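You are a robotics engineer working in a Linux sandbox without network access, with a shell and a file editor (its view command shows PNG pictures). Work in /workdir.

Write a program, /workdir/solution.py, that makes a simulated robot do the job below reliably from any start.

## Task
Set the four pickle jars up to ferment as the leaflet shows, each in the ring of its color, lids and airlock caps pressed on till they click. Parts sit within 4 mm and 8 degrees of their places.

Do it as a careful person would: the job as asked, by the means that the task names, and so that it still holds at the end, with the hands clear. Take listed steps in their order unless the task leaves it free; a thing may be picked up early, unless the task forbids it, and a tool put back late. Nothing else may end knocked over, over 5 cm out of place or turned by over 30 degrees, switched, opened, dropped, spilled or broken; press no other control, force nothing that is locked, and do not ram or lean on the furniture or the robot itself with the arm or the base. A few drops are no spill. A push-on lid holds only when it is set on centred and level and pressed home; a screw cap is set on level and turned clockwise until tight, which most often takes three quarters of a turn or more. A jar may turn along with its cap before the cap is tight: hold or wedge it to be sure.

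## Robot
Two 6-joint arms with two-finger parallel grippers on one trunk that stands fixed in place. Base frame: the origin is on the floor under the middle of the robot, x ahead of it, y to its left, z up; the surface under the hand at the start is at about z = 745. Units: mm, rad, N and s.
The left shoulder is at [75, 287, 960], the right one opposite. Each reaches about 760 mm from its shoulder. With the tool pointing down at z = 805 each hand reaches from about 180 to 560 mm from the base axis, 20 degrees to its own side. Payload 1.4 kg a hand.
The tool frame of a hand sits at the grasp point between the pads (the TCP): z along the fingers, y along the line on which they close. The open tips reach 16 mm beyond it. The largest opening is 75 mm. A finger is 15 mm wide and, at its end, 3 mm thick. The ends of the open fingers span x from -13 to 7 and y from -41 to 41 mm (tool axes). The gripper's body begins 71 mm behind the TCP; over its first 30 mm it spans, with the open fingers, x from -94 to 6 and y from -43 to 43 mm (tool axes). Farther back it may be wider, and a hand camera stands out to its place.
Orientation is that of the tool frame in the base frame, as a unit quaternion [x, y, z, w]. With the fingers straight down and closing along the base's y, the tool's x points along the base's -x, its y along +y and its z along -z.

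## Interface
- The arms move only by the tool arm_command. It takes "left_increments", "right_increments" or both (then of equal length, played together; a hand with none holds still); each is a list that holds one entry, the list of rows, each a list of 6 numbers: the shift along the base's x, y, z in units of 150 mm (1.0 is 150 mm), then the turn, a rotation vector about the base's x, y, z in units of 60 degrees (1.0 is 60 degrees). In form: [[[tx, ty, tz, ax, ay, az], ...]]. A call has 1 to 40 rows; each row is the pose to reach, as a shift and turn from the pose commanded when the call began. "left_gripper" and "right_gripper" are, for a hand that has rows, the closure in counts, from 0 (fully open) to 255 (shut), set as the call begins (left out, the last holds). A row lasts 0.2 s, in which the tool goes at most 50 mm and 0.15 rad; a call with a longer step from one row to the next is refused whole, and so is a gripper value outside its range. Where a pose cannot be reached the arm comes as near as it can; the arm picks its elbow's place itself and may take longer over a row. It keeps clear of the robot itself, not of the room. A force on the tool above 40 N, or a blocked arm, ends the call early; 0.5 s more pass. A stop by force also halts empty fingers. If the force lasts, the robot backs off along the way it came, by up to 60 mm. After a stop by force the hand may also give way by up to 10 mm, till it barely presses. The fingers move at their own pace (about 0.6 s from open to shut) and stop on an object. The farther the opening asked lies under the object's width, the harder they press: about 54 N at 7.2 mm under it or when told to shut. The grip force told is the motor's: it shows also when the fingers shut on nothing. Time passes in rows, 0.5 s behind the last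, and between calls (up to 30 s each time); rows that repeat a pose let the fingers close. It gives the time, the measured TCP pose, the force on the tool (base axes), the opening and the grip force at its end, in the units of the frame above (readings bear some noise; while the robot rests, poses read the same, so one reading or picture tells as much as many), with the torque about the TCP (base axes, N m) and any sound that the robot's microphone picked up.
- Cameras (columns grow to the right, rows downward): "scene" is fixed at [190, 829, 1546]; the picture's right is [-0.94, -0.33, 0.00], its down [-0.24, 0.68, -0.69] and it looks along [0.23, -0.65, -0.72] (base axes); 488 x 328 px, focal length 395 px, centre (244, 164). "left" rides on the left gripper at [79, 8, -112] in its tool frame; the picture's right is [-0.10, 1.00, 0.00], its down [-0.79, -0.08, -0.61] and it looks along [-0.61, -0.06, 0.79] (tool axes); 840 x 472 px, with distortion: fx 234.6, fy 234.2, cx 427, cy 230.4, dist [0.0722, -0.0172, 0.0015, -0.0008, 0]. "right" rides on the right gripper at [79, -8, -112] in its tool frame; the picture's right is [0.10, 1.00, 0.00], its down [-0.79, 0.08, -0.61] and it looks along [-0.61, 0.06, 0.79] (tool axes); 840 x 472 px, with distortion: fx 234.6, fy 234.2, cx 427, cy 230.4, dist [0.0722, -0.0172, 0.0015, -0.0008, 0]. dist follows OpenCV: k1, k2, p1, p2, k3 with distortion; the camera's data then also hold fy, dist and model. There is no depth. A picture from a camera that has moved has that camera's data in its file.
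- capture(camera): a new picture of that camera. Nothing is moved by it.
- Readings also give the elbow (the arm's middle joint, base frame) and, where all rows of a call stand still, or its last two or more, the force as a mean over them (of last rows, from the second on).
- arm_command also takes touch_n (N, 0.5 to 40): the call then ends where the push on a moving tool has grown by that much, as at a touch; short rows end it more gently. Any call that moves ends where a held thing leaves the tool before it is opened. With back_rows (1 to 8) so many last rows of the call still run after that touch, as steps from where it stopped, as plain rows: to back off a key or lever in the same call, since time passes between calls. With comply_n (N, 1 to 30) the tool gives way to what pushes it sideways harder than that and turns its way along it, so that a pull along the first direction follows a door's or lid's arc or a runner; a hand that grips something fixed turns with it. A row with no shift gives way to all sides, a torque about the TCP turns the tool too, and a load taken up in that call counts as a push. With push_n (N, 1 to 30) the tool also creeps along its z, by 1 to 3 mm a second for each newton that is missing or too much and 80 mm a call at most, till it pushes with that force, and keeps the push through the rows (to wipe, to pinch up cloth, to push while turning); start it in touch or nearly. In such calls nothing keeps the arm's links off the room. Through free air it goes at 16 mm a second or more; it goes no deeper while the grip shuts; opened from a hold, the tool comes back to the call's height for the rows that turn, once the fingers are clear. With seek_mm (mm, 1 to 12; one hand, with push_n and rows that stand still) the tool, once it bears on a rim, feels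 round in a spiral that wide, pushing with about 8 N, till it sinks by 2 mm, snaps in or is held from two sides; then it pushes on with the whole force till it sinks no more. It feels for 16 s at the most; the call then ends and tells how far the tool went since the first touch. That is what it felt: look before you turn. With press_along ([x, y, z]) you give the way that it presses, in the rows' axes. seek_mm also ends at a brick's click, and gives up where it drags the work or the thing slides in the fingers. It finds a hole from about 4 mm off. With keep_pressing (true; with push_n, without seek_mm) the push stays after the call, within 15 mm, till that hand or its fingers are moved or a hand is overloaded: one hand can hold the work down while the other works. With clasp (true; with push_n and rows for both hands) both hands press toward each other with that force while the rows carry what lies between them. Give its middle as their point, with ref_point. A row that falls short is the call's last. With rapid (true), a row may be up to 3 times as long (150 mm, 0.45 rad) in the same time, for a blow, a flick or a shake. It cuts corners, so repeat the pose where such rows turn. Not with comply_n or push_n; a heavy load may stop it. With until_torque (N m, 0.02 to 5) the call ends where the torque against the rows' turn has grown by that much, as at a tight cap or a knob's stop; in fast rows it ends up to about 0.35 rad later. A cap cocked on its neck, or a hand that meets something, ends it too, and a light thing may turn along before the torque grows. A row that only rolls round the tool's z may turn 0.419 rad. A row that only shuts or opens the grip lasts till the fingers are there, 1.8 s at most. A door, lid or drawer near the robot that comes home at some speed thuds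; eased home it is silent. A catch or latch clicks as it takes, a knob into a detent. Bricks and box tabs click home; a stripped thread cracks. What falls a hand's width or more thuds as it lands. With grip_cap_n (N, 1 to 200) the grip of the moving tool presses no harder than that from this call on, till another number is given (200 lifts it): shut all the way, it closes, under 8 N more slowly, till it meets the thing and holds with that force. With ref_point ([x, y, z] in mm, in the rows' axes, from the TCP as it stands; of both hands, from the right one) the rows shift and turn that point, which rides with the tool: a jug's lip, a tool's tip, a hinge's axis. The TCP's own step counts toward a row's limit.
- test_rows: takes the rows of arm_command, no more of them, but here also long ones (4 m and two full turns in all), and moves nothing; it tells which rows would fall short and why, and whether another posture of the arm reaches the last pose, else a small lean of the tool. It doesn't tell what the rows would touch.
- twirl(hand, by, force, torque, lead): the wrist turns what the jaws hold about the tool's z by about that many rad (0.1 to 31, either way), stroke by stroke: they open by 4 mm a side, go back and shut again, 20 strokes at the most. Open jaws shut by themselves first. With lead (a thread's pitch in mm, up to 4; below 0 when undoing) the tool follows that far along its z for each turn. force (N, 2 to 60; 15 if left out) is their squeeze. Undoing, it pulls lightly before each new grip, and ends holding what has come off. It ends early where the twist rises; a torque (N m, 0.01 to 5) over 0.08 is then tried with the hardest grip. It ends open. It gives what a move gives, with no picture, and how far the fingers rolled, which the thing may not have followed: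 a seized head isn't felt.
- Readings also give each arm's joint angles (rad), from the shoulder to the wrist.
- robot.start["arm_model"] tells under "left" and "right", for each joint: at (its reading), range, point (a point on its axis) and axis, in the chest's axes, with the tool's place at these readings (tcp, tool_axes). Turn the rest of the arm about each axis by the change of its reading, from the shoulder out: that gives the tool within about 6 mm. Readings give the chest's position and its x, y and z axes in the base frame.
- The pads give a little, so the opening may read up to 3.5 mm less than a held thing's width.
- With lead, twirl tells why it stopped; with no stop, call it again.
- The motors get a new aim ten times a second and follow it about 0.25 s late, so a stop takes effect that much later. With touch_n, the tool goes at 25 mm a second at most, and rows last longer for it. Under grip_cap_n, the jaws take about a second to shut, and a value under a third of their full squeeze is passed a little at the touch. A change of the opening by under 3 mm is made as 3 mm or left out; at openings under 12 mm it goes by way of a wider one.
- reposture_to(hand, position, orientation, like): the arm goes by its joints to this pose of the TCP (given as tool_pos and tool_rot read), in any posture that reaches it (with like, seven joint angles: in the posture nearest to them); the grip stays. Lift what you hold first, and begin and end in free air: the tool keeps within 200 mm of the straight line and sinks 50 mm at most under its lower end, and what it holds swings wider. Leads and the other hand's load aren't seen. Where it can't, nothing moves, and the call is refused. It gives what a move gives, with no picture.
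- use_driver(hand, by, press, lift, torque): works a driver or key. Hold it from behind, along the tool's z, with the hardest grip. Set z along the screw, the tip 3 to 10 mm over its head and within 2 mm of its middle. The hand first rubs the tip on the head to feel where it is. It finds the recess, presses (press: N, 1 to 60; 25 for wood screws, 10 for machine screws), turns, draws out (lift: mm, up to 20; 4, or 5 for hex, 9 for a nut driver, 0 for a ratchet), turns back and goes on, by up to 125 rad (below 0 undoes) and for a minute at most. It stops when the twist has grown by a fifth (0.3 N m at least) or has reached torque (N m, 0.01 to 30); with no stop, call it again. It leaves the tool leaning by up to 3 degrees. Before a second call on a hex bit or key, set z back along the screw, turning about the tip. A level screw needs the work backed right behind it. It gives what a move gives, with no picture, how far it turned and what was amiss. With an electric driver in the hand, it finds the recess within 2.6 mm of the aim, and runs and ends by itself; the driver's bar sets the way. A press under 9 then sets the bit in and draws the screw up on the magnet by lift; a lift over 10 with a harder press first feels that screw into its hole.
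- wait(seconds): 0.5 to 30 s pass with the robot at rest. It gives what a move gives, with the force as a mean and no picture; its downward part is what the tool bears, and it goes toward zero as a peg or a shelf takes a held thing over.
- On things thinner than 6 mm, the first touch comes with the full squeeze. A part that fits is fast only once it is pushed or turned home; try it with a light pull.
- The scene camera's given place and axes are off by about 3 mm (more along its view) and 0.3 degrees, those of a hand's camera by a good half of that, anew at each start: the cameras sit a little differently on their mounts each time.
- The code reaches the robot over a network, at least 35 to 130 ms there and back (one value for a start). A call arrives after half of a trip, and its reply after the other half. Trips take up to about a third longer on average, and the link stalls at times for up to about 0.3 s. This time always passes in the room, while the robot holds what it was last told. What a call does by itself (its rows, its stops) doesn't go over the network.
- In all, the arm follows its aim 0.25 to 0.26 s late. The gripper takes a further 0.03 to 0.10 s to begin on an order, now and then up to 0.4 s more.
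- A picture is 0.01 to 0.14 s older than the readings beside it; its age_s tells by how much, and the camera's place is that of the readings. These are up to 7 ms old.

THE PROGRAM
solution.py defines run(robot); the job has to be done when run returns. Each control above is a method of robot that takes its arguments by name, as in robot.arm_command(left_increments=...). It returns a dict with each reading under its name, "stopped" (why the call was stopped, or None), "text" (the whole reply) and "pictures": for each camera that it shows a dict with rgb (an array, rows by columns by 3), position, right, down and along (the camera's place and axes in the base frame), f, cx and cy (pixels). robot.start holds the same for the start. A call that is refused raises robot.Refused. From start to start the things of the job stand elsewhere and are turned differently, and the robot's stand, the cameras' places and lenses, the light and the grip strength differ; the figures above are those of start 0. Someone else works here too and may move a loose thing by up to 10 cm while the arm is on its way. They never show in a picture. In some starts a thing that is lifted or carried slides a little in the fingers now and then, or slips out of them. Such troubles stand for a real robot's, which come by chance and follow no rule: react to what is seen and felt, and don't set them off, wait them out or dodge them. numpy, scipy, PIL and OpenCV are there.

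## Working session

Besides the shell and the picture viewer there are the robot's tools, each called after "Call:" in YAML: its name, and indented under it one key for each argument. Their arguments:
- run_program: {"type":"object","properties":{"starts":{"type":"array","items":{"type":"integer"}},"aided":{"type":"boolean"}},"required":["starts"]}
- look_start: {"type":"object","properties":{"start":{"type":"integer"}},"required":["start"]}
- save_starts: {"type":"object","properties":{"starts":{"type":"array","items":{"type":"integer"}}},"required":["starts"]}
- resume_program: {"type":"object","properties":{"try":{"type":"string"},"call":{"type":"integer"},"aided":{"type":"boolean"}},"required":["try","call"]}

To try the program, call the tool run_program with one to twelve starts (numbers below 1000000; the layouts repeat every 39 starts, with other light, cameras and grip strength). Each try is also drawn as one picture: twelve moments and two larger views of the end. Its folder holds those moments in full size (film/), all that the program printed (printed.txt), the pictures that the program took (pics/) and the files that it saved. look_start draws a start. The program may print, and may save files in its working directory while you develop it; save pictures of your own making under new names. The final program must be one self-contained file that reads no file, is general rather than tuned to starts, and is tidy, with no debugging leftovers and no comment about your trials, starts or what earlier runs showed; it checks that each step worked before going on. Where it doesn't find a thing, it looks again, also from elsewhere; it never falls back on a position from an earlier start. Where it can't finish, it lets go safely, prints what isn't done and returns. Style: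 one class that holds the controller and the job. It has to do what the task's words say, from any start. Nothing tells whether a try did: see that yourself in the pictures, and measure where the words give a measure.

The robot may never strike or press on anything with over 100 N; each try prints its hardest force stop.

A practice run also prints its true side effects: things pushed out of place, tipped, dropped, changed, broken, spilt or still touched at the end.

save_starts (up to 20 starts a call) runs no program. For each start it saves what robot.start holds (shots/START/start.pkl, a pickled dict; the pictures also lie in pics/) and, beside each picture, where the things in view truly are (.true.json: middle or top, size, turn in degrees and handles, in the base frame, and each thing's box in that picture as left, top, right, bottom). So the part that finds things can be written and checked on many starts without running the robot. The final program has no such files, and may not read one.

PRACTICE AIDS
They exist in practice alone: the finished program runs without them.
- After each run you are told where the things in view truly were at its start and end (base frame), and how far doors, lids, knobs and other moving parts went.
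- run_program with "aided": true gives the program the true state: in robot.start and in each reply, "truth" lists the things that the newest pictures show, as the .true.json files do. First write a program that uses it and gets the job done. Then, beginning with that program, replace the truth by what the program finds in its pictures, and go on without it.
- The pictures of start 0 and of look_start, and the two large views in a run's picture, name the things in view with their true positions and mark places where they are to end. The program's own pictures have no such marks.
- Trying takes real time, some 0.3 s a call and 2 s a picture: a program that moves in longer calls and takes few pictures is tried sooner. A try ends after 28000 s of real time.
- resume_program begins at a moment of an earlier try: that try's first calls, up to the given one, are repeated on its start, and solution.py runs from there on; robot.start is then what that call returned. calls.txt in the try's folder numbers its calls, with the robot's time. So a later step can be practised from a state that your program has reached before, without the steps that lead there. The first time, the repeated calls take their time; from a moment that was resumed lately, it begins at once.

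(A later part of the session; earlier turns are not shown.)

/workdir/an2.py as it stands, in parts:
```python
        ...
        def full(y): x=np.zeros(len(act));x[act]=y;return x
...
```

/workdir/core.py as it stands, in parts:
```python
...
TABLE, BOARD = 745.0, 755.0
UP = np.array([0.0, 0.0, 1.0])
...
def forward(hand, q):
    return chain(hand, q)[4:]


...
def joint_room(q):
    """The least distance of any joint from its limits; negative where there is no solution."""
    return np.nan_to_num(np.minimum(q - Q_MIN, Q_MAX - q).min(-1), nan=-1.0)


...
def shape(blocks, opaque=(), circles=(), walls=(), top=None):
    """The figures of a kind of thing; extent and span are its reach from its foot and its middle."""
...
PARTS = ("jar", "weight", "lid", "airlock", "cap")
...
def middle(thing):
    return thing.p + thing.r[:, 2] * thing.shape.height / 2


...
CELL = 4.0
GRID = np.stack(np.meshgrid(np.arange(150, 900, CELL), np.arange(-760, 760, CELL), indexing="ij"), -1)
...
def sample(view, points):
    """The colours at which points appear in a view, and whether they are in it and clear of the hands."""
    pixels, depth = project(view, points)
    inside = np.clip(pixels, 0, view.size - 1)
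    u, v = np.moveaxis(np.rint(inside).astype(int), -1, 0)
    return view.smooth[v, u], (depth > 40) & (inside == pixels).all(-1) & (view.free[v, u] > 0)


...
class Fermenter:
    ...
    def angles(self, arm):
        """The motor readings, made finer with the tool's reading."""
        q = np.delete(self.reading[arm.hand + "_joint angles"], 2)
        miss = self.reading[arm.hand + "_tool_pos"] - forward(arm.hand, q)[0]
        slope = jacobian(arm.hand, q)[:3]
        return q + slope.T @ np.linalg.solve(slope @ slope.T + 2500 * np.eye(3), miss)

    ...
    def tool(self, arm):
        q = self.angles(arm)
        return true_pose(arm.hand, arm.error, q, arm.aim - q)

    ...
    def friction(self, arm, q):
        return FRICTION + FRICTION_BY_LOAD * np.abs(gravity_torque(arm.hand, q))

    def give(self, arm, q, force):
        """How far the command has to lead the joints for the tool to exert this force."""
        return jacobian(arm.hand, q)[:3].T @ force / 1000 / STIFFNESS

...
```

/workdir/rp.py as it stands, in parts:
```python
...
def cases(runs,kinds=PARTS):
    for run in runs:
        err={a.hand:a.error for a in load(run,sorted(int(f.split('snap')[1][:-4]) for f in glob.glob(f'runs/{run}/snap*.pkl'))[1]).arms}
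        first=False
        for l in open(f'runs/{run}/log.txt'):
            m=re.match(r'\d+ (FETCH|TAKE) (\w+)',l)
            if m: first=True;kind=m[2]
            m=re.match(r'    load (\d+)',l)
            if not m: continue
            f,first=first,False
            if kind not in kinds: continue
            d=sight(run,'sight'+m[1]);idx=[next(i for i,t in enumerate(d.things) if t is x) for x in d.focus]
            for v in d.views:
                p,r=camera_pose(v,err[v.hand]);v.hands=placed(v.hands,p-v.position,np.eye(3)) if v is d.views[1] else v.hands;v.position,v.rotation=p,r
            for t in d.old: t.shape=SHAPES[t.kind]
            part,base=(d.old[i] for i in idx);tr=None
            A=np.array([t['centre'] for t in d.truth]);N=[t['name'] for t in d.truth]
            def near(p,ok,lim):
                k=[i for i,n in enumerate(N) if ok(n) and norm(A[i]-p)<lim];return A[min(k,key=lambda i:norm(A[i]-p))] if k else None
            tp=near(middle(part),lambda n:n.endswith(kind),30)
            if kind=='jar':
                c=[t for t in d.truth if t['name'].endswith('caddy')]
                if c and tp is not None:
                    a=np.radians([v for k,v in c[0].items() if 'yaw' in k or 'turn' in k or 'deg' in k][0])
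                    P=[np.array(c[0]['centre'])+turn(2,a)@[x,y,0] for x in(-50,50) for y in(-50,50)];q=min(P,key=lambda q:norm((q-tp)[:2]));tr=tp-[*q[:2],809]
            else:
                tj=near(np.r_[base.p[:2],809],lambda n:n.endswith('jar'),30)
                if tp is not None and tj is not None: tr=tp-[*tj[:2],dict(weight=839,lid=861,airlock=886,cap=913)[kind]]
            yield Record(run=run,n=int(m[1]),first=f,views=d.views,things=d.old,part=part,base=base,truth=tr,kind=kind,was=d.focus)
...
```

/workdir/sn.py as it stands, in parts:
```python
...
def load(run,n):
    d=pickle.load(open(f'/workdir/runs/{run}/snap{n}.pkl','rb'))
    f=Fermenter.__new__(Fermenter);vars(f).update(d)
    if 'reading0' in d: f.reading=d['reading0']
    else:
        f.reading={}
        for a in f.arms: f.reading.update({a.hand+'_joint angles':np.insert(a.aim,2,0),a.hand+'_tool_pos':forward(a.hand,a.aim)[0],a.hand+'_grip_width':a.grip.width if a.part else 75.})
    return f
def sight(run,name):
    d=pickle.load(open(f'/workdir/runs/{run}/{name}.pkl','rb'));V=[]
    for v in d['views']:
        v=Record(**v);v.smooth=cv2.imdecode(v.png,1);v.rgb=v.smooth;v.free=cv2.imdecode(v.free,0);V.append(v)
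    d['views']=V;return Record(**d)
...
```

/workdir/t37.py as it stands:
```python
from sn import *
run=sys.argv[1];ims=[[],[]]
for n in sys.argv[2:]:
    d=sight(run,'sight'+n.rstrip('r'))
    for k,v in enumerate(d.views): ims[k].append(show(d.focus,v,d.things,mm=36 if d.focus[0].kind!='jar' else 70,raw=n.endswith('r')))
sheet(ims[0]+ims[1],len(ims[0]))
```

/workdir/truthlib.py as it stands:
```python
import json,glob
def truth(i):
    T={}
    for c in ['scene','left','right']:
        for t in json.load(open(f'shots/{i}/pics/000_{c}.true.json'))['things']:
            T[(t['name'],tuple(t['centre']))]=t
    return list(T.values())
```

```bash
cd /workdir; grep -h '!!' runs/02[789]_start*/log.txt | sed 's/[0-9]\+/N/g' | sort | uniq -c | sort -rn | head -40; grep -n "WORLD\|!!" runs/029_start77/log.txt | cut -c1-330 | tail -22
```

```text
     23 !! Setback: no jar is to be seen within reach
     20 !! END [N, N, N, N] calls N t N cpu N
      8 !! Setback: no cap is to be seen within reach
      8 !! Setback: no airlock is to be seen within reach
      7 !! Setback: there is no room to put the cap down
      5 !! Setback: the jar has slipped out of the left hand
      5 !! Setback: the airlock does not go into its place
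      4 !! Setback: the right arm has no free way
      4 !! Setback: the fingers have missed the airlock
      4 !! Setback: the airlock has to be taken anew
      3 !! Setback: the weight has slipped out of the left hand
      3 !! Setback: the lid does not show where it was
      3 !! Setback: the jar does not show where it was
      3 !! Setback: the airlock does not show where it was
      3 !! Not done in the yellow ring: cap
      3 !! Not done in the green ring: weight, lid, airlock, cap
      2 !! Setback: the weight does not show where it was
      2 !! Setback: the lid has slipped out of the right hand
      2 !! Setback: the airlock has slipped out of the right hand
      2 !! Setback: stopped in row N (right hand): the arm was blocked; the commanded pose is now the measured one
      2 !! Not done in the yellow ring: weight, lid, airlock, cap
      2 !! Not done in the yellow ring: airlock, cap
      2 !! Not done in the purple ring: weight, lid, airlock, cap
      2 !! Not done in the orange ring: weight, lid, airlock, cap
      2 !! Not done in the orange ring: airlock, cap
      2 !! Not done in the green ring: airlock, cap
      1 !! Setback: the left arm has no free way
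      1 !! Setback: the jar has to be taken anew
      1 !! Setback: the jar does not show in its place
      1 !! Setback: the cap has slipped out of the right hand
      1 !! Setback: the cap has slipped out of the left hand
      1 !! Setback: the cap does not show where it was
      1 !! Setback: the cap does not go into its place
      1 !! Setback: the caddy does not show where it was
      1 !! Setback: stopped in row N (left hand): the arm was blocked; the commanded pose is now the measured one
      1 !! Setback: stopped in row N (left hand): the arm was blocked (arm near the other arm); the commanded pose is now the measured one
      1 !! Setback: something holds the right hand back
      1 !! Setback: right hand out of reach, approached as far as the arm can
      1 !! Setback: no lid is to be seen within reach
      1 !! Not done in the yellow ring: jar, weight, lid, airlock, cap
2:WORLD 48 n 20 caddy [ 506.4 -101.3  744.6] [0, 0, 0, 0] l(506,-319,768;0|72/80) l(602,-286,768;0|70/80) l(615,-381,768;0|70/79) l(475,-423,768;0|67/79) c(410,-322,761;0|93/83) c(369,-261,756;18|97/80) c(353,-377,757;20|97/74) c(439,-576,751;0|90/71) w(493,140,768;0|88/74) w(420,261,768;0|90/72) w(394,182,769;0|91/69) w(398,108
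226:!! Setback: no airlock is to be seen within reach
232:WORLD 478 n 20 caddy [ 506.1 -101.3  744.7] [3, 3, 4, 4] c(410,-322,761;0|92/84) c(369,-261,757;17|96/81) c(353,-376,757;20|96/79) c(439,-575,751;1|91/80) a(695,-357,760;91|64/49) a(710,-301,758;99|70/49)
233:!! Setback: no airlock is to be seen within reach
239:WORLD 518 n 20 caddy [ 506.3 -101.   744.5] [3, 3, 4, 4] c(410,-322,761;1|86/83) c(369,-261,756;17|97/79) c(353,-377,757;20|96/80) c(439,-575,751;1|90/77) a(695,-358,760;92|72/51) a(711,-301,758;98|70/46)
240:!! Setback: no airlock is to be seen within reach
246:WORLD 556 n 20 caddy [ 506.3 -101.3  744.3] [3, 3, 4, 4] c(410,-322,761;1|85/85) c(369,-261,756;17|97/79) c(353,-376,757;20|95/78) c(439,-575,752;2|91/78) a(695,-358,760;90|61/52) a(710,-303,758;100|61/47)
247:!! Setback: no airlock is to be seen within reach
253:WORLD 594 n 20 caddy [ 506.3 -101.   744.3] [3, 3, 4, 4] c(411,-322,761;1|92/83) c(369,-261,757;17|96/78) c(353,-376,757;20|95/79) c(439,-575,751;0|92/76) a(694,-358,760;88|63/49) a(711,-302,758;99|62/44)
254:!! Setback: no airlock is to be seen within reach
260:WORLD 626 n 20 caddy [ 506.3 -101.2  744.3] [3, 3, 4, 4] c(410,-323,761;2|91/83) c(369,-261,756;17|95/81) c(354,-376,757;20|96/78) c(439,-575,751;0|92/80) a(695,-358,760;89|62/50) a(710,-303,757;100|60/48)
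261:!! Setback: no airlock is to be seen within reach
267:WORLD 660 n 20 caddy [ 506.2 -101.1  744.3] [3, 3, 4, 4] c(411,-322,761;2|85/83) c(369,-261,756;17|96/81) c(353,-376,757;20|95/79) c(440,-576,751;1|87/80) a(695,-357,760;89|63/50) a(710,-303,757;100|62/47)
268:!! Setback: no airlock is to be seen within reach
274:WORLD 698 n 20 caddy [ 506.  -100.9  744.3] [3, 3, 4, 4] c(411,-323,760;2|94/84) c(369,-261,756;18|96/80) c(353,-377,757;20|97/78) c(440,-575,751;2|92/79) a(695,-357,760;89|62/50) a(711,-303,757;99|61/47)
275:!! Setback: no airlock is to be seen within reach
276:!! Not done in the green ring: airlock, cap
277:!! Not done in the orange ring: airlock, cap
278:!! Not done in the purple ring: cap
279:!! Not done in the yellow ring: cap
280:!! END [3, 3, 4, 4] calls 700 t 1462 cpu 172
```

```bash
cd /workdir; grep -n "WORLD" runs/029_start77/log.txt | head -2 | cut -c1-1200; grep -n "airlock" runs/029_start77/log.txt | head -12| cut -c1-200; cat t42.py; ls runs/029_start77 | grep survey; python3 -c "
import pickle
d=pickle.load(open('runs/029_start77/survey48.pkl','rb')) if 0 else None
import truthlib
for t in truthlib.truth(38): print(t['name'],t['centre'],t.get('size'))
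" | head -20
```

```text
2:WORLD 48 n 20 caddy [ 506.4 -101.3  744.6] [0, 0, 0, 0] l(506,-319,768;0|72/80) l(602,-286,768;0|70/80) l(615,-381,768;0|70/79) l(475,-423,768;0|67/79) c(410,-322,761;0|93/83) c(369,-261,756;18|97/80) c(353,-377,757;20|97/74) c(439,-576,751;0|90/71) w(493,140,768;0|88/74) w(420,261,768;0|90/72) w(394,182,769;0|91/69) w(398,108,769;0|81/70) j(619,171,804;1|56/61) j(533,265,804;0|47/63) j(661,301,803;0|63/59) j(641,84,804;0|82/68) a(383,-432,785;0|63/60) a(553,-565,775;0|63/58) a(694,-358,761;92|79/49) a(711,-301,759;98|78/45)
232:WORLD 478 n 20 caddy [ 506.1 -101.3  744.7] [3, 3, 4, 4] c(410,-322,761;0|92/84) c(369,-261,757;17|96/81) c(353,-376,757;20|96/79) c(439,-575,751;1|91/80) a(695,-357,760;91|64/49) a(710,-301,758;99|70/49)
191:381 FETCH airlock right [ 553.2 -565.1  774.9] tilt 0 lean 37 w30 h44 gap 14.0 t=765 cpu=81
197:390 DELIVER airlock yellow right lean 37 drop 0 gap 11.8
208:411 FETCH airlock right [ 382.8 -432.   784.9] tilt 0 lean 21 w30 h45 gap 14.0 t=825 cpu=83
213:418 DELIVER airlock purple right lean 21 drop 0 gap 12.6
226:!! Setback: no airlock is to be seen within reach
233:!! Setback: no airlock is to be seen within reach
240:!! Setback: no airlock is to be seen within reach
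247:!! Setback: no airlock is to be seen within reach
254:!! Setback: no airlock is to be seen within reach
261:!! Setback: no airlock is to be seen within reach
268:!! Setback: no airlock is to be seen within reach
275:!! Setback: no airlock is to be seen within reach
from sn import *
run,n=sys.argv[1:3];p=np.array([float(x) for x in sys.argv[3:6]])
d=sight(run,'survey'+n)
V=nearest_views(d.views,p,8)
sheet([show(d.things,v,d.things,mm=70,S=250,at=p,raw=True) for v in V],4)
print([ (t['name'],np.round(t['centre'])) for t in d.truth if norm(np.array(t['centre'])-p)<90])
print('area',d.area[cell_of(p)])
survey478.pkl
survey48.pkl
survey518.pkl
survey556.pkl
survey594.pkl
survey626.pkl
survey660.pkl
survey698.pkl
fermenting caddy [512.0, -83.0, 762.0] [200.0, 200.0, 35.0]
cucumber pickle jar [613.0, 193.0, 804.0] [60.0, 60.0, 98.0]
pickling weight [489.0, 157.0, 768.0] [44.0, 44.0, 26.0]
airlock [677.0, -451.0, 775.0] [30.0, 30.0, 60.0]
carrot pickle jar [524.0, 283.0, 804.0] [60.0, 60.0, 98.0]
pickling weight [395.0, 121.0, 768.0] [44.0, 44.0, 26.0]
airlock [590.0, -451.0, 785.0] [30.0, 30.0, 60.0]
cabbage pickle jar [650.0, 323.0, 804.0] [60.0, 60.0, 98.0]
pickling weight [412.0, 275.0, 768.0] [44.0, 44.0, 26.0]
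airlock [401.0, -418.0, 785.0] [30.0, 30.0, 60.0]
lemon pickle jar [638.0, 107.0, 804.0] [60.0, 60.0, 98.0]
pickling weight [388.0, 195.0, 768.0] [44.0, 44.0, 26.0]
airlock [576.0, -544.0, 775.0] [30.0, 30.0, 60.0]
fermenting lid [614.0, -264.0, 768.0] [60.0, 60.0, 26.0]
airlock cap [381.0, -248.0, 756.0] [36.0, 36.0, 12.0]
fermenting lid [631.0, -358.0, 768.0] [60.0, 60.0, 26.0]
```

View /workdir/runs/029_start77/film.png

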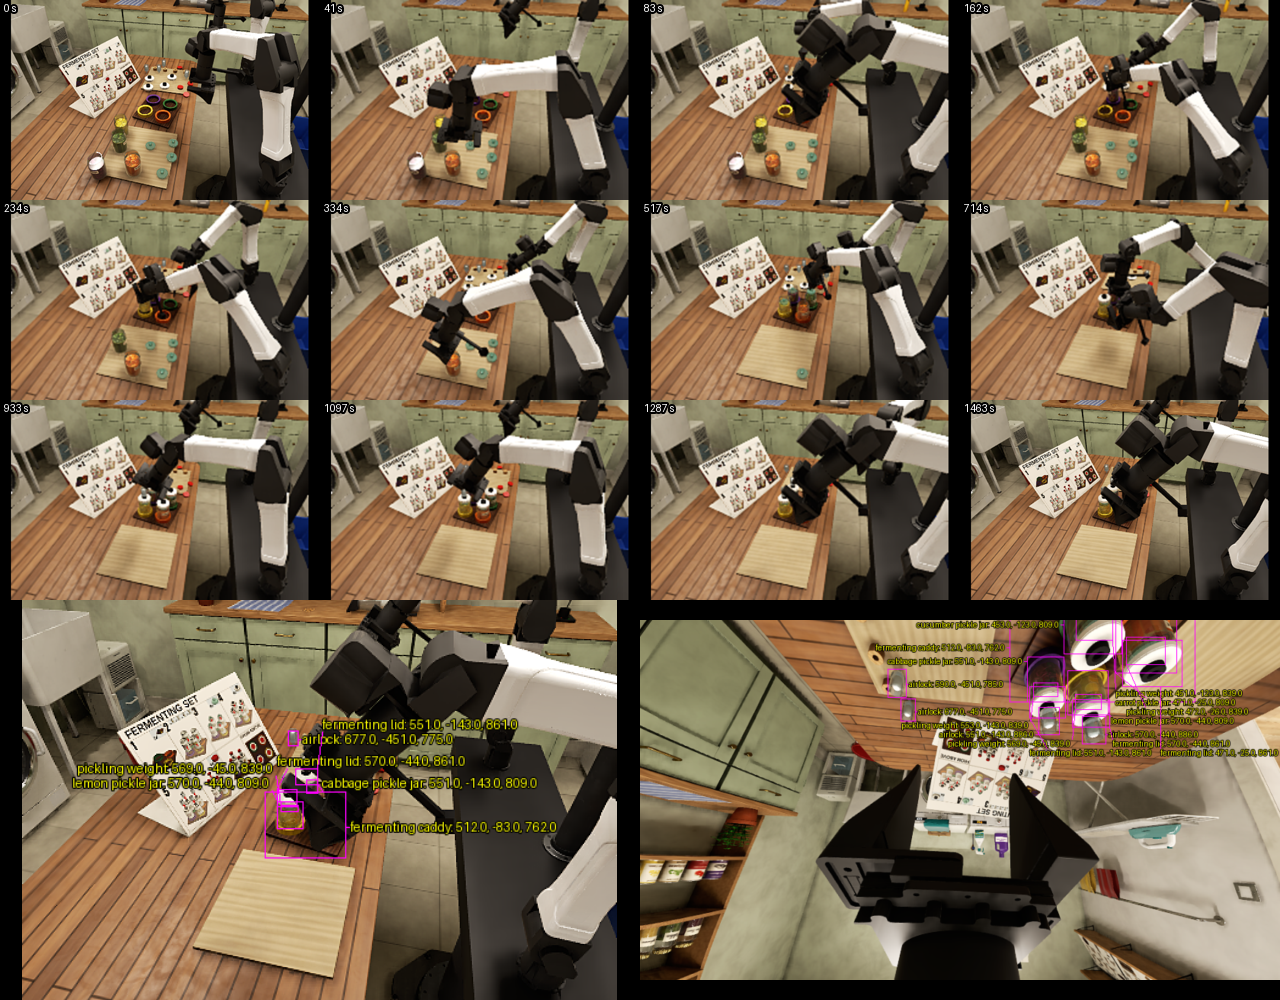

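```bash
cd /workdir; cat > t54.py <<'E'
from sn import *
run,n=sys.argv[1:3]
d=sight(run,'survey'+n)
f=load(run,[x for x in sorted(int(p.split('snap')[1][:-4]) for p in __import__('glob').glob(f'runs/{run}/snap*.pkl')) if x>=int(n)][0])
V=d.views
# top view of table plane
pts=np.dstack([GRID,np.full(GRID.shape[:2],TABLE+float(sys.argv[3]))])
tot=0;w=0
for v in V:
    c,s=sample(v,pts);k=s*300.**2/np.maximum(np.sum((pts-v.position)**2,-1),200**2);tot=tot+c*k[...,None];w=w+k
im=np.uint8(tot/(w[...,None]+1e-6))
im[~d.area]//=2
S=3
im=cv2.resize(im[::-1,::-1,::-1].copy(),None,fx=S,fy=S,interpolation=cv2.INTER_CUBIC)
px=lambda p:(int((760-p[1])/CELL*S),int((902-p[0])/CELL*S))
for t in d.things:
    if t.kind in PARTS: cv2.putText(im,t.kind[0],px(middle(t)),0,0.6,(255,0,0),2)
L=f.fixtures[1];cv2.line(im,px(L.p+L.r[:,1]*215),px(L.p-L.r[:,1]*215),(0,0,255),1)
cv2.imwrite('v/a.png',im)
E
OMP_NUM_THREADS=1 python3 t54.py 029_start77 48 0
```

```text
(no output)
```

View /workdir/v/a.png

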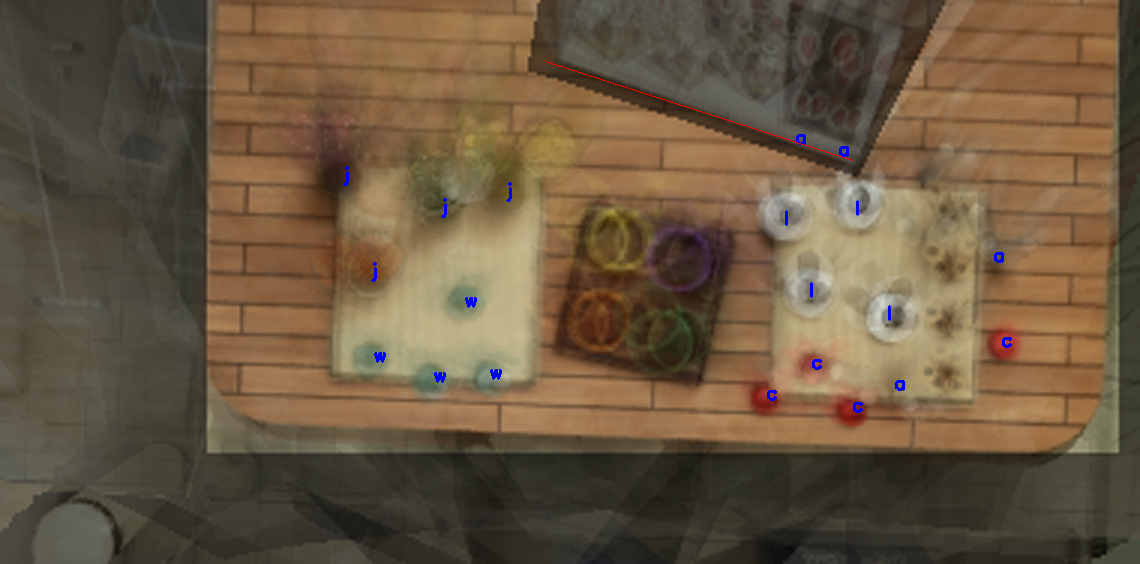

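```bash
cd /workdir; cat t24.py; cat tl.py; for r in runs/02[3-9]_start*; do echo $r $(ls $r | grep survey | sort -V | head -1) $(grep -c FORCED $r/log.txt) $(grep -c slipped $r/log.txt) $(tail -1 $r/log.txt | cut -c1-60); done 2>/dev/null
```

```text
from tl import *
from truthlib import truth
WANT=KIT
def mosaic(V,things,top,leaf,k=1.5):
    x=np.arange(850,200,-k);y=np.arange(700,-700,-k);P=np.stack(np.broadcast_arrays(x[:,None],y[None],760.),-1);A=0;W=1e-6
    for v in V:
        uv,d=project(v,P);uv=uv.astype(np.float32);w=(d>0)*cv2.remap(v.free,uv,None,0)*(300/norm(P-v.position))**6
        A=A+cv2.remap(v.rgb,uv,None,1)*w[...,None];W=W+w
    im=(A/W[...,None]).astype(np.uint8)[...,::-1].copy();im[~top[cell_of(P)]]//=2
    for t in things:
        for p in outline(t,t.p+[1,0,1e4])[0]: cv2.circle(im,(int((700-p[1])/k),int((850-p[0])/k)),0,(255,0,0),-1)
    a,b=[leaf.p+leaf.r[:,1]*s for s in(-225,225)];cv2.line(im,(int((700-a[1])/k),int((850-a[0])/k)),(int((700-b[1])/k),int((850-b[0])/k)),(0,255,0))
    return im
def world(run):
    V,cal=survey(run);t=[time.time()]
    cad=find_caddy(V);t+=[time.time()];wood=tint_maps(V,TABLE)['table'];top=find_table(wood);B=find_boards(V,top);t+=[time.time()]
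    anchor([cad]+B,V,None,cal);H=ground_heights([cad]+B);leaf,cov=find_leaflet(wood,top&(H==TABLE));top&=~cov;t+=[time.time()]
    P=find_parts(WANT,V,top,H,[cad]+B);t+=[time.time()];anchor([cad]+B+P,V,H,cal);t+=[time.time()]
    print(run,'t',np.diff(t).round(1),'caddy %.2f'%cad.score,[(b.kind,int(100*support(all_marks(b,V,1,P))[0])) for b in B],'n',len(P))
    return V,cal,cad,B,P,top,leaf
if __name__=='__main__':
  for s in sys.argv[1:]:
    run='019_start'+s;V,cal,cad,B,P,top,leaf=world(run);T=truth(int(s))
    pickle.dump((cal,cad,B,P,top,leaf,[(v.position,v.rotation) for v in V]),open(f'runs/{run}/world.pkl','wb'))
    A=np.array([t['centre'] for t in T[1:]]);M=np.array([middle(p) for p in P]);j=norm(A[:,None]-M).argmin(1);ok=norm(A-M[j])<30
    z=A[:,0]+1j*A[:,1];w=M[j,0]+1j*M[j,1];c=np.polyfit(z[ok],w[ok],1);res=np.abs(np.polyval(c,z)-w)
    print('  ',' '.join(f"{t['name'].split()[-1][:3]}:{r:.1f},{M[k,2]-t['centre'][2]:.0f},{np.degrees(np.arccos(P[k].r[2,2])):.0f}/{t['tilt']}" for t,r,k in zip(T[1:],res,j) if r>2 or abs(np.degrees(np.arccos(P[k].r[2,2]))-t['tilt'])>3 or t['tilt']>40))
    print('  ',' '.join(f"{p.kind[0]}{p.match*100:.0f}/{p.support*100:.0f}" for p in P))
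    cv2.imwrite(f'v/m{s}.png',mosaic(V,[cad]+B+P,top,leaf))
# offline helpers
import pickle,time,sys
from core import *
np.set_printoptions(precision=2,suppress=True,linewidth=200)
def clear_of_hands(view):
    width, height = view.size
    pixels = np.mgrid[4:height:8, 4:width:8][::-1].reshape(2, -1).T
    rays = np.c_[unproject(view, pixels), np.ones(len(pixels))] @ view.rotation.T
    hidden = blocked(view.position, view.position + 900 * rays, view.hands).reshape(height // 8, -1)
    return np.uint8(cv2.resize(np.float32(hidden), (width, height)) < 0.02)
def mkview(l,lag=0.):
    p=l['pic'];h=l['h'];R=np.array([p['right'],p['down'],p['along']]).T;u,_,v=np.linalg.svd(R);R=u@v
    free=np.full(p['rgb'].shape[:2],255,np.uint8)
    poly=np.array([[350,180],[505,180],[640,305],[590,410],[560,472],[320,472],[285,410],[220,310]])
    cv2.fillPoly(free,[poly],0)
    return Record(hand=h,q=np.delete(l['r'][h+'_joint angles'],2),lag=lag,rgb=p['rgb'],told=(np.array(p['position']),R),position=np.array(p['position']),rotation=R,focal=np.array([p['f'],p['fy']]),centre=np.array([p['cx'],p['cy']]),dist=np.array(p['dist']),free=free,opening=l['r'][h+'_grip_width'],reading=l['r'])
def loadviews(run):
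    log=pickle.load(open(f'/workdir/runs/{run}/log.pkl','rb'));V=[];qc={}
    for l in log:
        if l['kind']=='move': qc[l['h']]=l['qc']
        else:
            v=mkview(l); v.lag=qc[l['h']]-v.q if l['h'] in qc else 0.; V.append(v)
    return V
def setposes(V,err,slack=None):
    for k,v in enumerate(V):
        v.position,v.rotation=camera_pose(v,err.reshape(2,-1)[int(v.hand=='right')])
        if slack is not None and k<len(slack): v.position=v.position+slack[k,:3];v.rotation=rot(slack[k,3:])@v.rotation
def prep(V):
    for v in V: v.size=np.array(v.rgb.shape[1::-1]);v.smooth=smoothed(v.rgb,np.ones(3));v.free=clear_of_hands(v)
    for h in SIDE:
        U=[v for v in V if v.hand==h];b=white_balance(U)
        for v in U: v.smooth=smoothed(v.rgb,b);v.balance=b
def thing(kind,centre,yaw=0,axis=UP):
    r=align(UP,unit(axis))@turn(2,np.radians(yaw))
    return thing_at(kind,np.array(centre,float)-r[:,2]*SHAPES[kind].height/2,r)
def draw(things,view,box=None,s=4,col=(0,255,0)):
    pts=[outline(t,view.position)[0] for t in things];uv,d=project(view,np.vstack(pts));uv=uv[d>0]
    if box is None:
        c=project(view,middle(things[0]))[0];w=max(np.abs(project(view,pts[0])[0]-c).max()*1.25,12)
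    else: c,w=box
    S=s if s>20 else int(2*w*s);k=S/(2*w)
    M=np.array([[-k,0,S/2+k*c[0]],[0,-k,S/2+k*c[1]]])
    im=cv2.warpAffine(view.rgb[...,::-1].copy(),M,(S,S),flags=cv2.INTER_CUBIC)
    for u in uv@M[:,:2].T+M[:,2]:
        if 0<=u[0]<S and 0<=u[1]<S: cv2.circle(im,(int(u[0]*8),int(u[1]*8)),8,col,-1,cv2.LINE_AA,3)
    return im
def sheet(ims,n,name='v/a.png'):
    ims=list(ims);ims+=[ims[0]*0]*(-len(ims)%n)
    cv2.imwrite('/workdir/'+name,np.vstack([np.hstack(ims[i:i+n]) for i in range(0,len(ims),n)]))

def survey(run):
    import os
    f=f'/workdir/runs/{run}/cal.pkl'
    if os.path.exists(f): V,cal=pickle.load(open(f,'rb'))
    else:
        V=pickle.load(open(f'/workdir/runs/{run}/views.pkl','rb'))
        for v in V: v.free=clear_of_hands(v)
        cal=calibrate(V);print(run,'median',cal.miss,len(cal.points))
        pickle.dump((V,cal),open(f,'wb'))
    prep(V);return V,cal

def loadworld(s,pre='019_start'):
    run=pre+str(s);V,cal=survey(run)
    cal,cad,B,P,top,leaf,poses=pickle.load(open(f'/workdir/runs/{run}/world.pkl','rb'))
    for v,(p,r) in zip(V,poses): v.position,v.rotation=p,r
    for t in [cad]+B+P: t.shape=SHAPES[t.kind]
    return V,cal,cad,B,P,top,leaf
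def truthmap(s,P):
    from truthlib import truth
    T=truth(int(s)%39)
    A=np.array([t['centre'] for t in T[1:]]);M=np.array([middle(p) for p in P]);j=norm(A[:,None]-M).argmin(1);ok=norm(A-M[j])<30
    z=A[:,0]+1j*A[:,1];w=M[j,0]+1j*M[j,1];c=np.polyfit(z[ok],w[ok],1)
    for t in T:
        u=np.polyval(c,t['centre'][0]+1j*t['centre'][1]);t['at']=np.array([u.real,u.imag,t['centre'][2]])
    return T
def crop(view,p,mm=45,S=160):
    uv,d=project(view,p)
    w=mm*view.focal[0]/max(d,1);k=S/(2*w)
    M=np.array([[-k,0,S/2+k*uv[0]],[0,-k,S/2+k*uv[1]]])
    return cv2.warpAffine(view.rgb[...,::-1].copy(),M,(S,S),flags=cv2.INTER_CUBIC)
def bestviews(V,p,n):
    return nearest_views(V,np.array(p),n)
runs/023_start25 0 0 !! END [5, 5, 5, 5] calls 509 t 947 cpu 17
runs/024_start43 survey48.pkl 0 0 !! END [1, 1, 1, 1] calls 753 t 1418 cpu 230
runs/024_start53 survey48.pkl 0 1 !! END [5, 5, 5, 5] calls 698 t 1348 cpu 120
runs/024_start57 survey48.pkl 0 0 !! END [2, 2, 1, 2] calls 596 t 1079 cpu 114
runs/024_start62 survey48.pkl 0 0 !! END [2, 1, 1, 1] calls 676 t 1324 cpu 115
runs/024_start72 survey48.pkl 0 0 !! END [5, 5, 5, 5] calls 811 t 1504 cpu 113
runs/025_start57 0 0 !! END [1, 2, 1, 1] calls 167 t 328 cpu 4
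runs/026_start57 0 0 !! END [1, 1, 1, 1] calls 252 t 622 cpu 1
runs/027_start43 survey48.pkl 0 0 !! END [4, 4, 5, 4] calls 811 t 1710 cpu 134
runs/027_start57 survey48.pkl 0 0 !! END [5, 5, 5, 5] calls 569 t 1248 cpu 89
runs/027_start61 survey48.pkl 0 0 !! END [5, 5, 5, 5] calls 620 t 1338 cpu 90
runs/027_start62 survey48.pkl 0 0 !! END [5, 5, 5, 5] calls 654 t 1467 cpu 105
runs/027_start66 survey48.pkl 0 0 !! END [5, 5, 5, 5] calls 553 t 1232 cpu 80
runs/028_start39 survey48.pkl 0 0 !! END [5, 5, 5, 5] calls 485 t 1109 cpu 92
runs/028_start40 survey48.pkl 0 0 !! END [5, 5, 5, 5] calls 684 t 1566 cpu 141
runs/028_start44 survey48.pkl 0 0 !! END [5, 5, 5, 5] calls 479 t 1105 cpu 97
runs/028_start46 survey48.pkl 0 0 !! END [5, 5, 5, 5] calls 671 t 1482 cpu 134
runs/028_start59 survey48.pkl 0 0 !! END [5, 5, 5, 5] calls 585 t 1292 cpu 99
runs/028_start65 survey48.pkl 0 0 !! END [3, 3, 3, 3] calls 958 t 2053 cpu 153
runs/028_start71 survey48.pkl 0 1 !! END [1, 1, 0, 1] calls 601 t 1347 cpu 179
runs/028_start92 survey48.pkl 0 0 !! END [5, 5, 5, 5] calls 629 t 1380 cpu 101
runs/029_start41 survey48.pkl 1 1 !! END [1, 1, 1, 0] calls 538 t 1130 cpu 146
runs/029_start42 survey48.pkl 1 1 !! END [1, 0, 1, 1] calls 509 t 1062 cpu 135
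runs/029_start45 survey48.pkl 5 5 !! END [5, 5, 5, 5] calls 867 t 1814 cpu 182
runs/029_start47 survey48.pkl 5 6 !! END [5, 5, 5, 4] calls 1271 t 2681 cpu 291
runs/029_start65 survey48.pkl 0 0 !! END [5, 5, 5, 3] calls 1005 t 2067 cpu 213
runs/029_start71 survey48.pkl 0 0 !! END [5, 5, 5, 5] calls 648 t 1349 cpu 111
runs/029_start77 survey48.pkl 0 0 !! END [3, 3, 4, 4] calls 700 t 1462 cpu 172
```

```bash
cd /workdir; grep -B4 "slipped" runs/02[78]_start*/log.txt runs/029_start{71,65,77}/log.txt | cut -c1-220 | head -60; df -h /workdir | tail -1; du -sh runs
```

```text
runs/028_start71/log.txt-    load 309 [-0.9 -1.   0.3] 0.8deg goal [ 0.   0.1 -0. ] off [ 2.4  2.  25.9] tilt 1.0 [33, 38, 33, 34, 27, 32, 28, 30, 40, 30, 36, 31, 28, 33, 33, 63] ? hv [ 0.5  2.3 -2.5]
runs/028_start71/log.txt-    load 312 [17.4 38.  29.3] 91.7deg goal [-0.3  0.3 -0.1] off [ 38.8  84.3 105.3] tilt 92.5 [29, 39, 34, 30, 28, 27, 26, 37, 38, 35, 34, 31, 32, 34, 31, 66] ? hv [-0.1  1.7 -3.1]
runs/028_start71/log.txt-314 TAKE jar right [ 377.2  -31.2 1052.5] tilt 84 lean 13 w60 h60 gap 0.0 t=741 cpu=106
runs/028_start71/log.txt-    EXTRA 315 {'stopped': 'stopped in row 21 (left hand): the held thing left the tool; the commanded pose is now the measured one', 'heard': 'thud, thud, thud'}
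runs/028_start71/log.txt:!! Setback: the jar has slipped out of the left hand
/dev/vda        252G   13G   69G  16% /
11G	runs
```

```bash
cd /workdir; cat > t55.py <<'E'
from sn import *
f=load('029_start65',765)
a=f.arms[1];q=f.angles(a);print(q,f.tool(a)[0],joint_room(q))
for force in (7,16,22,34):
    lead=f.give(a,q,-force*UP);peak=q+lead+f.friction(a,q)*np.tanh(lead/0.02);print(force,peak,forward('right',peak)[0])
print(f.angles(f.arms[0]),f.tool(f.arms[0])[0])
print({k:v for k,v in f.reading.items() if not k.startswith(('left','right','chest'))})
E
OMP_NUM_THREADS=1 python3 t55.py; grep -rh "out of reach" runs/02*/log.txt | cut -c1-250 | sort | uniq -c; python3 -c "
import pickle
d=pickle.load(open('shots/0/start.pkl','rb'))
for j in d['arm_model']['right']['joints'] if 'joints' in d['arm_model']['right'] else d['arm_model']['right'].items(): print(j)
" | cut -c1-200
```

```text
[0.47 0.42 1.52 0.96 1.84 0.79] [ 426.45 -111.15  924.97] 0.5710669883059034
7 [0.47 0.48 1.56 1.   1.82 0.79] [ 407.52 -136.4   893.38]
16 [0.47 0.53 1.59 1.02 1.81 0.79] [ 387.57 -143.13  870.09]
22 [0.47 0.55 1.61 1.04 1.8  0.79] [ 374.68 -147.77  856.73]
34 [0.47 0.61 1.65 1.07 1.78 0.8 ] [ 347.96 -157.94  833.35]
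[ 0.44  0.75  1.21  0.2   0.73 -0.55] [555.34 -21.32 954.78]
{'stopped': None, 'time_s': 1515.2, 'heard': 'snap'}
      2 !! Setback: left hand out of reach, approached as far as the arm can
      2 !! Setback: right hand out of reach, approached as far as the arm can
('at', [0.514, 0.2152, 0.0, 1.63729, 1.28509, 1.5701, 0.49759])
('range', [[-2.58309, 3.01942], [-1.53589, 2.05949], [0.0, 0.0], [0.03491, 3.05433], [-1.53589, 1.53589], [0.03491, 3.10669], [-2.05949, 2.05949]])
('point', [[60.0, -300.0, -40.9], [77.4, -290.1, 0.0], [77.4, -290.1, 0.0], [126.5, -262.4, 257.9], [346.0, -138.5, 247.4], [380.6, -119.0, 173.6], [346.4, -138.3, 138.1]])
('axis', [[0.0, 0.0, 1.0], [-0.4916, 0.8708, 0.0], [0.0, 0.0, 0.0], [-0.4916, 0.8708, 0.0], [-0.4916, 0.8708, 0.0], [-0.8708, -0.4916, -0.0041], [0.0033, 0.0026, -1.0]])
('slides', [False, False, False, False, False, False, False])
('tcp', [302.8, -138.7, 7.0])
('tool_axes', [[-0.9999, -0.0163, -0.0033], [-0.0163, 0.9999, 0.0025], [0.0033, 0.0026, -1.0]])
```

```bash
cd /workdir; grep -B5 "out of reach" runs/02*/log.txt | cut -c1-200; grep -rh "out of reach" runs/*/printed.txt | cut -c1-300 | sort | uniq -c | head
```

```text
runs/020_start25/log.txt-216 FETCH lid left [401.8 -93.3 765. ] tilt 15 lean 13 w25 gap 7.1 t=420 cpu=73
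runs/020_start25/log.txt-    sight 220 [-0.   0.3  0. ] 0.1deg [66]
runs/020_start25/log.txt-    down miss [ 0.2  1.6 -1.5]
runs/020_start25/log.txt-    width 23.9
runs/020_start25/log.txt-223 DELIVER lid green left lean 13 drop 0 gap 6.0
runs/020_start25/log.txt:!! Setback: right hand out of reach, approached as far as the arm can
--
runs/021_start25/log.txt-    EXTRA 374 {'stops so far': 2}
runs/021_start25/log.txt-    EXTRA 376 {'stops so far': 2}
runs/021_start25/log.txt-    EXTRA 378 {'stops so far': 2}
runs/021_start25/log.txt-    EXTRA 380 {'stops so far': 2}
runs/021_start25/log.txt-    EXTRA 382 {'stops so far': 2}
runs/021_start25/log.txt:!! Setback: left hand out of reach, approached as far as the arm can
--
runs/021_start25/log.txt-    EXTRA 466 {'stops so far': 4}
runs/021_start25/log.txt-    EXTRA 468 {'stops so far': 4}
runs/021_start25/log.txt-    EXTRA 470 {'stops so far': 4}
runs/021_start25/log.txt-    EXTRA 472 {'stops so far': 4}
runs/021_start25/log.txt-    EXTRA 474 {'stops so far': 4}
runs/021_start25/log.txt:!! Setback: left hand out of reach, approached as far as the arm can
--
runs/029_start65/log.txt-      push0 z+1.5 F [4.4 2.3 7.7] xy [-0.4  0.7] tilt 0.8
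runs/029_start65/log.txt-      push0 z+1.3 F [5.  3.2 9.2] xy [-0.2  0.7] tilt 0.7
runs/029_start65/log.txt-      push7 z+1.2 F [4.9 3.1 9.8] xy [-0.1  0.7] tilt 0.7
runs/029_start65/log.txt-    EXTRA 765 {'heard': 'snap'}
runs/029_start65/log.txt-      push16 z-0.7 F [ 4.3  2.1 14.7] xy [-1.1 -0.8] tilt 0.9
runs/029_start65/log.txt:!! Setback: right hand out of reach, approached as far as the arm can
      2 Setback: left hand out of reach, approached as far as the arm can
      2 Setback: right hand out of reach, approached as far as the arm can
      1 {'stopped': None, 'text': "time_s: 6.5\nleft_tool_pos: [232.8, 235.6, 951.7]\nleft_tool_rot: [-0.084, 0.933, -0.037, 0.347]\nleft_ft_force: [-1.0, -3.4, 4.5]\nleft_wrist_torque: [0.06, 0.05, 0.07]\nleft_grip_width: 75.0\nleft_finger_force: 0.1\nleft_joint angles: [0.51, -0.881, 0.0, 2.546, 0.824, 1.
```

```bash
cd /workdir; sed -n '240,270p' runs/029_start65/log.txt | cut -c1-170; OMP_NUM_THREADS=1 python3 t37.py 029_start65 556 559 559r 590 650
```

```text
491 DELIVER airlock purple right lean 45 drop 0 gap 13.1
    load 496 [-0.6  0.9 -0.1] 0.3deg goal [-0.2 -0.4  0. ] off [-2.1 -0.7 43.2] tilt 0.9 [54, 71] ERR [ 0.3 -0.4  0.2] hv [-0.4 -0.  -2.3]
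    load 499 [-0.1  0.2  0.1] 0.4deg goal [-0.   0.6  0. ] off [-1.2 -1.  24.6] tilt 0.5 [54, 73] ERR [-0.5  0.2  0.6] hv [-1.4 -0.4 -0.5]
    load 502 [-0.3 -0.1 -0.2] 0.2deg goal [-0.1 -0.   0. ] off [ 0.5 -0.  25.1] tilt 0.1 [54, 75] ERR [-0.4 -0.1  0.1] hv [ 0.8 -0.1  0.3]
      push0 z+10.2 F [ 0.4 -0.4  4. ] xy [-0.4 -0.3] tilt 0.1
      push0 z+0.6 F [ 0.6 -0.4  4.3] xy [0.5 0.5] tilt 0.3
      push8 z+0.5 F [ 1.7 -0.8  5.1] xy [1.  0.9] tilt 0.5
      push18 z+0.1 F [-0.3 -1.5  6.8] xy [1.4 0.7] tilt 0.6
    pressed True
    sits 510 True [48] [-0.4 -1.1  0.8] 1.6deg
510 FETCH airlock right [ 510.9 -521.3  759.1] tilt 89 lean 80 w30 h30 gap 13.6 t=1014 cpu=103
    sight 513 [0.3 1.1 0.1] 0.3deg [50] hv [-1.2  0.9 -5.3]
    sight 515 [-0.3  0.   0.1] 0.0deg [48] hv [ 0.5 -0.1  0.5]
    down miss [-0.8 -0.3  0. ] F [-1.6  0.1  2.3] trim [ 1.6 -7.9 -3.6 -0.8  0.   1. ] [ 1  1  1 -1  1  1]
    lift 519 [0. 0. 0.] 0.0deg [45] 45 61
    width 29.1 grip [ 0.5 -2.   0.1]
519 DELIVER airlock yellow right lean 80 drop 0 gap 8.8
    load 523 [0.5 0.6 3.9] 1.0deg goal [ 0.1 -0.4  0. ] off [ 2.1  4.5 52. ] tilt 1.6 (44, 47, 54) ERR [ 0.   3.7 -1. ] hv [ 0.5 -0.1  0.5]
    load 526 [2.4 0.4 0.5] 1.8deg goal [ 0.5 -0.9  0. ] off [ 1.6  1.3 25.8] tilt 1.5 (49, 49, 56) ERR [ 1.8  4.3 -0.2] hv [-1.1 -0.1  0.3]
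    load 529 [2.4 0.8 0.7] 1.3deg goal [ 0.  -1.1  0. ] off [ 2.3  1.7 25.4] tilt 1.4 [50, 60] ERR [3.9 6.2 0.4] hv [ 0.5  0.3 -0.4]
529 DELIVER airlock yellow right lean 79 drop 0 gap 5.9
    load 533 [ 1.6 -0.4  1.3] 3.4deg goal [-0.   0.9  0. ] off [ 2.1 -1.1 46.6] tilt 3.0 (43, 47, 54) ERR [5.7 5.4 2.5] hv [ 0.5  0.3 -0.4]
    load 536 [-1.3  0.3 -1.1] 2.7deg goal [ 0.9 -1.3  0. ] off [-1.7  0.3 24.3] tilt 2.7 (41, 50, 54) ERR [2.5 7.5 0.3] hv [-0.2 -0.2  0.4]
    load 539 [-0.1 -0.1 -0.9] 2.0deg goal [ 0.9 -1.4  0. ] off [-2.5  0.3 24.9] tilt 1.9 (42, 46, 58) ERR [ 1.2  9.  -0.2] hv [-0.8 -0.4  0.7]
    load 542 [-0.2  0.1  0.1] 2.3deg goal [ 0.8 -0.8  0. ] off [-1.4  0.8 24.7] tilt 2.3 (42, 46, 52) ERR [ 0.4  9.7 -0.3] hv [ 0.5  0.7 -0.5]
    load 545 [ 0.2 -0.6 -0.4] 2.6deg goal [ 0.6 -1.   0. ] off [-2.3  0.7 23.7] tilt 2.8 (42, 46, 51) ERR [ 0.1 10.1 -0.3] hv [-0.5 -0.3 -0.9]
    load 548 [-0.5  0.2  0.7] 3.6deg goal [-0.5  0.4  0. ] off [-0.4 -2.8 24.7] tilt 3.5 (39, 42, 49) ERR [-0.3 10.1 -0.3] hv [-0.2 -0.8 -1. ]
    load 551 [0.3 0.1 0.7] 1.5deg goal [-0.1 -0.2  0. ] off [ 1.1  0.6 25.9] tilt 1.4 (42, 44, 47) ERR [ 0.5 10.1  0.9] hv [ 0.2 -0.2  0.2]
      push0 z+18.4 F [ 0.8 -0.4  5. ] xy [1.9 1.5] tilt 1.6
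      push4 z+18.6 F [-0.4 -1.4  4.4] xy [2.4 1.6] tilt 1.9
    pressed False
```

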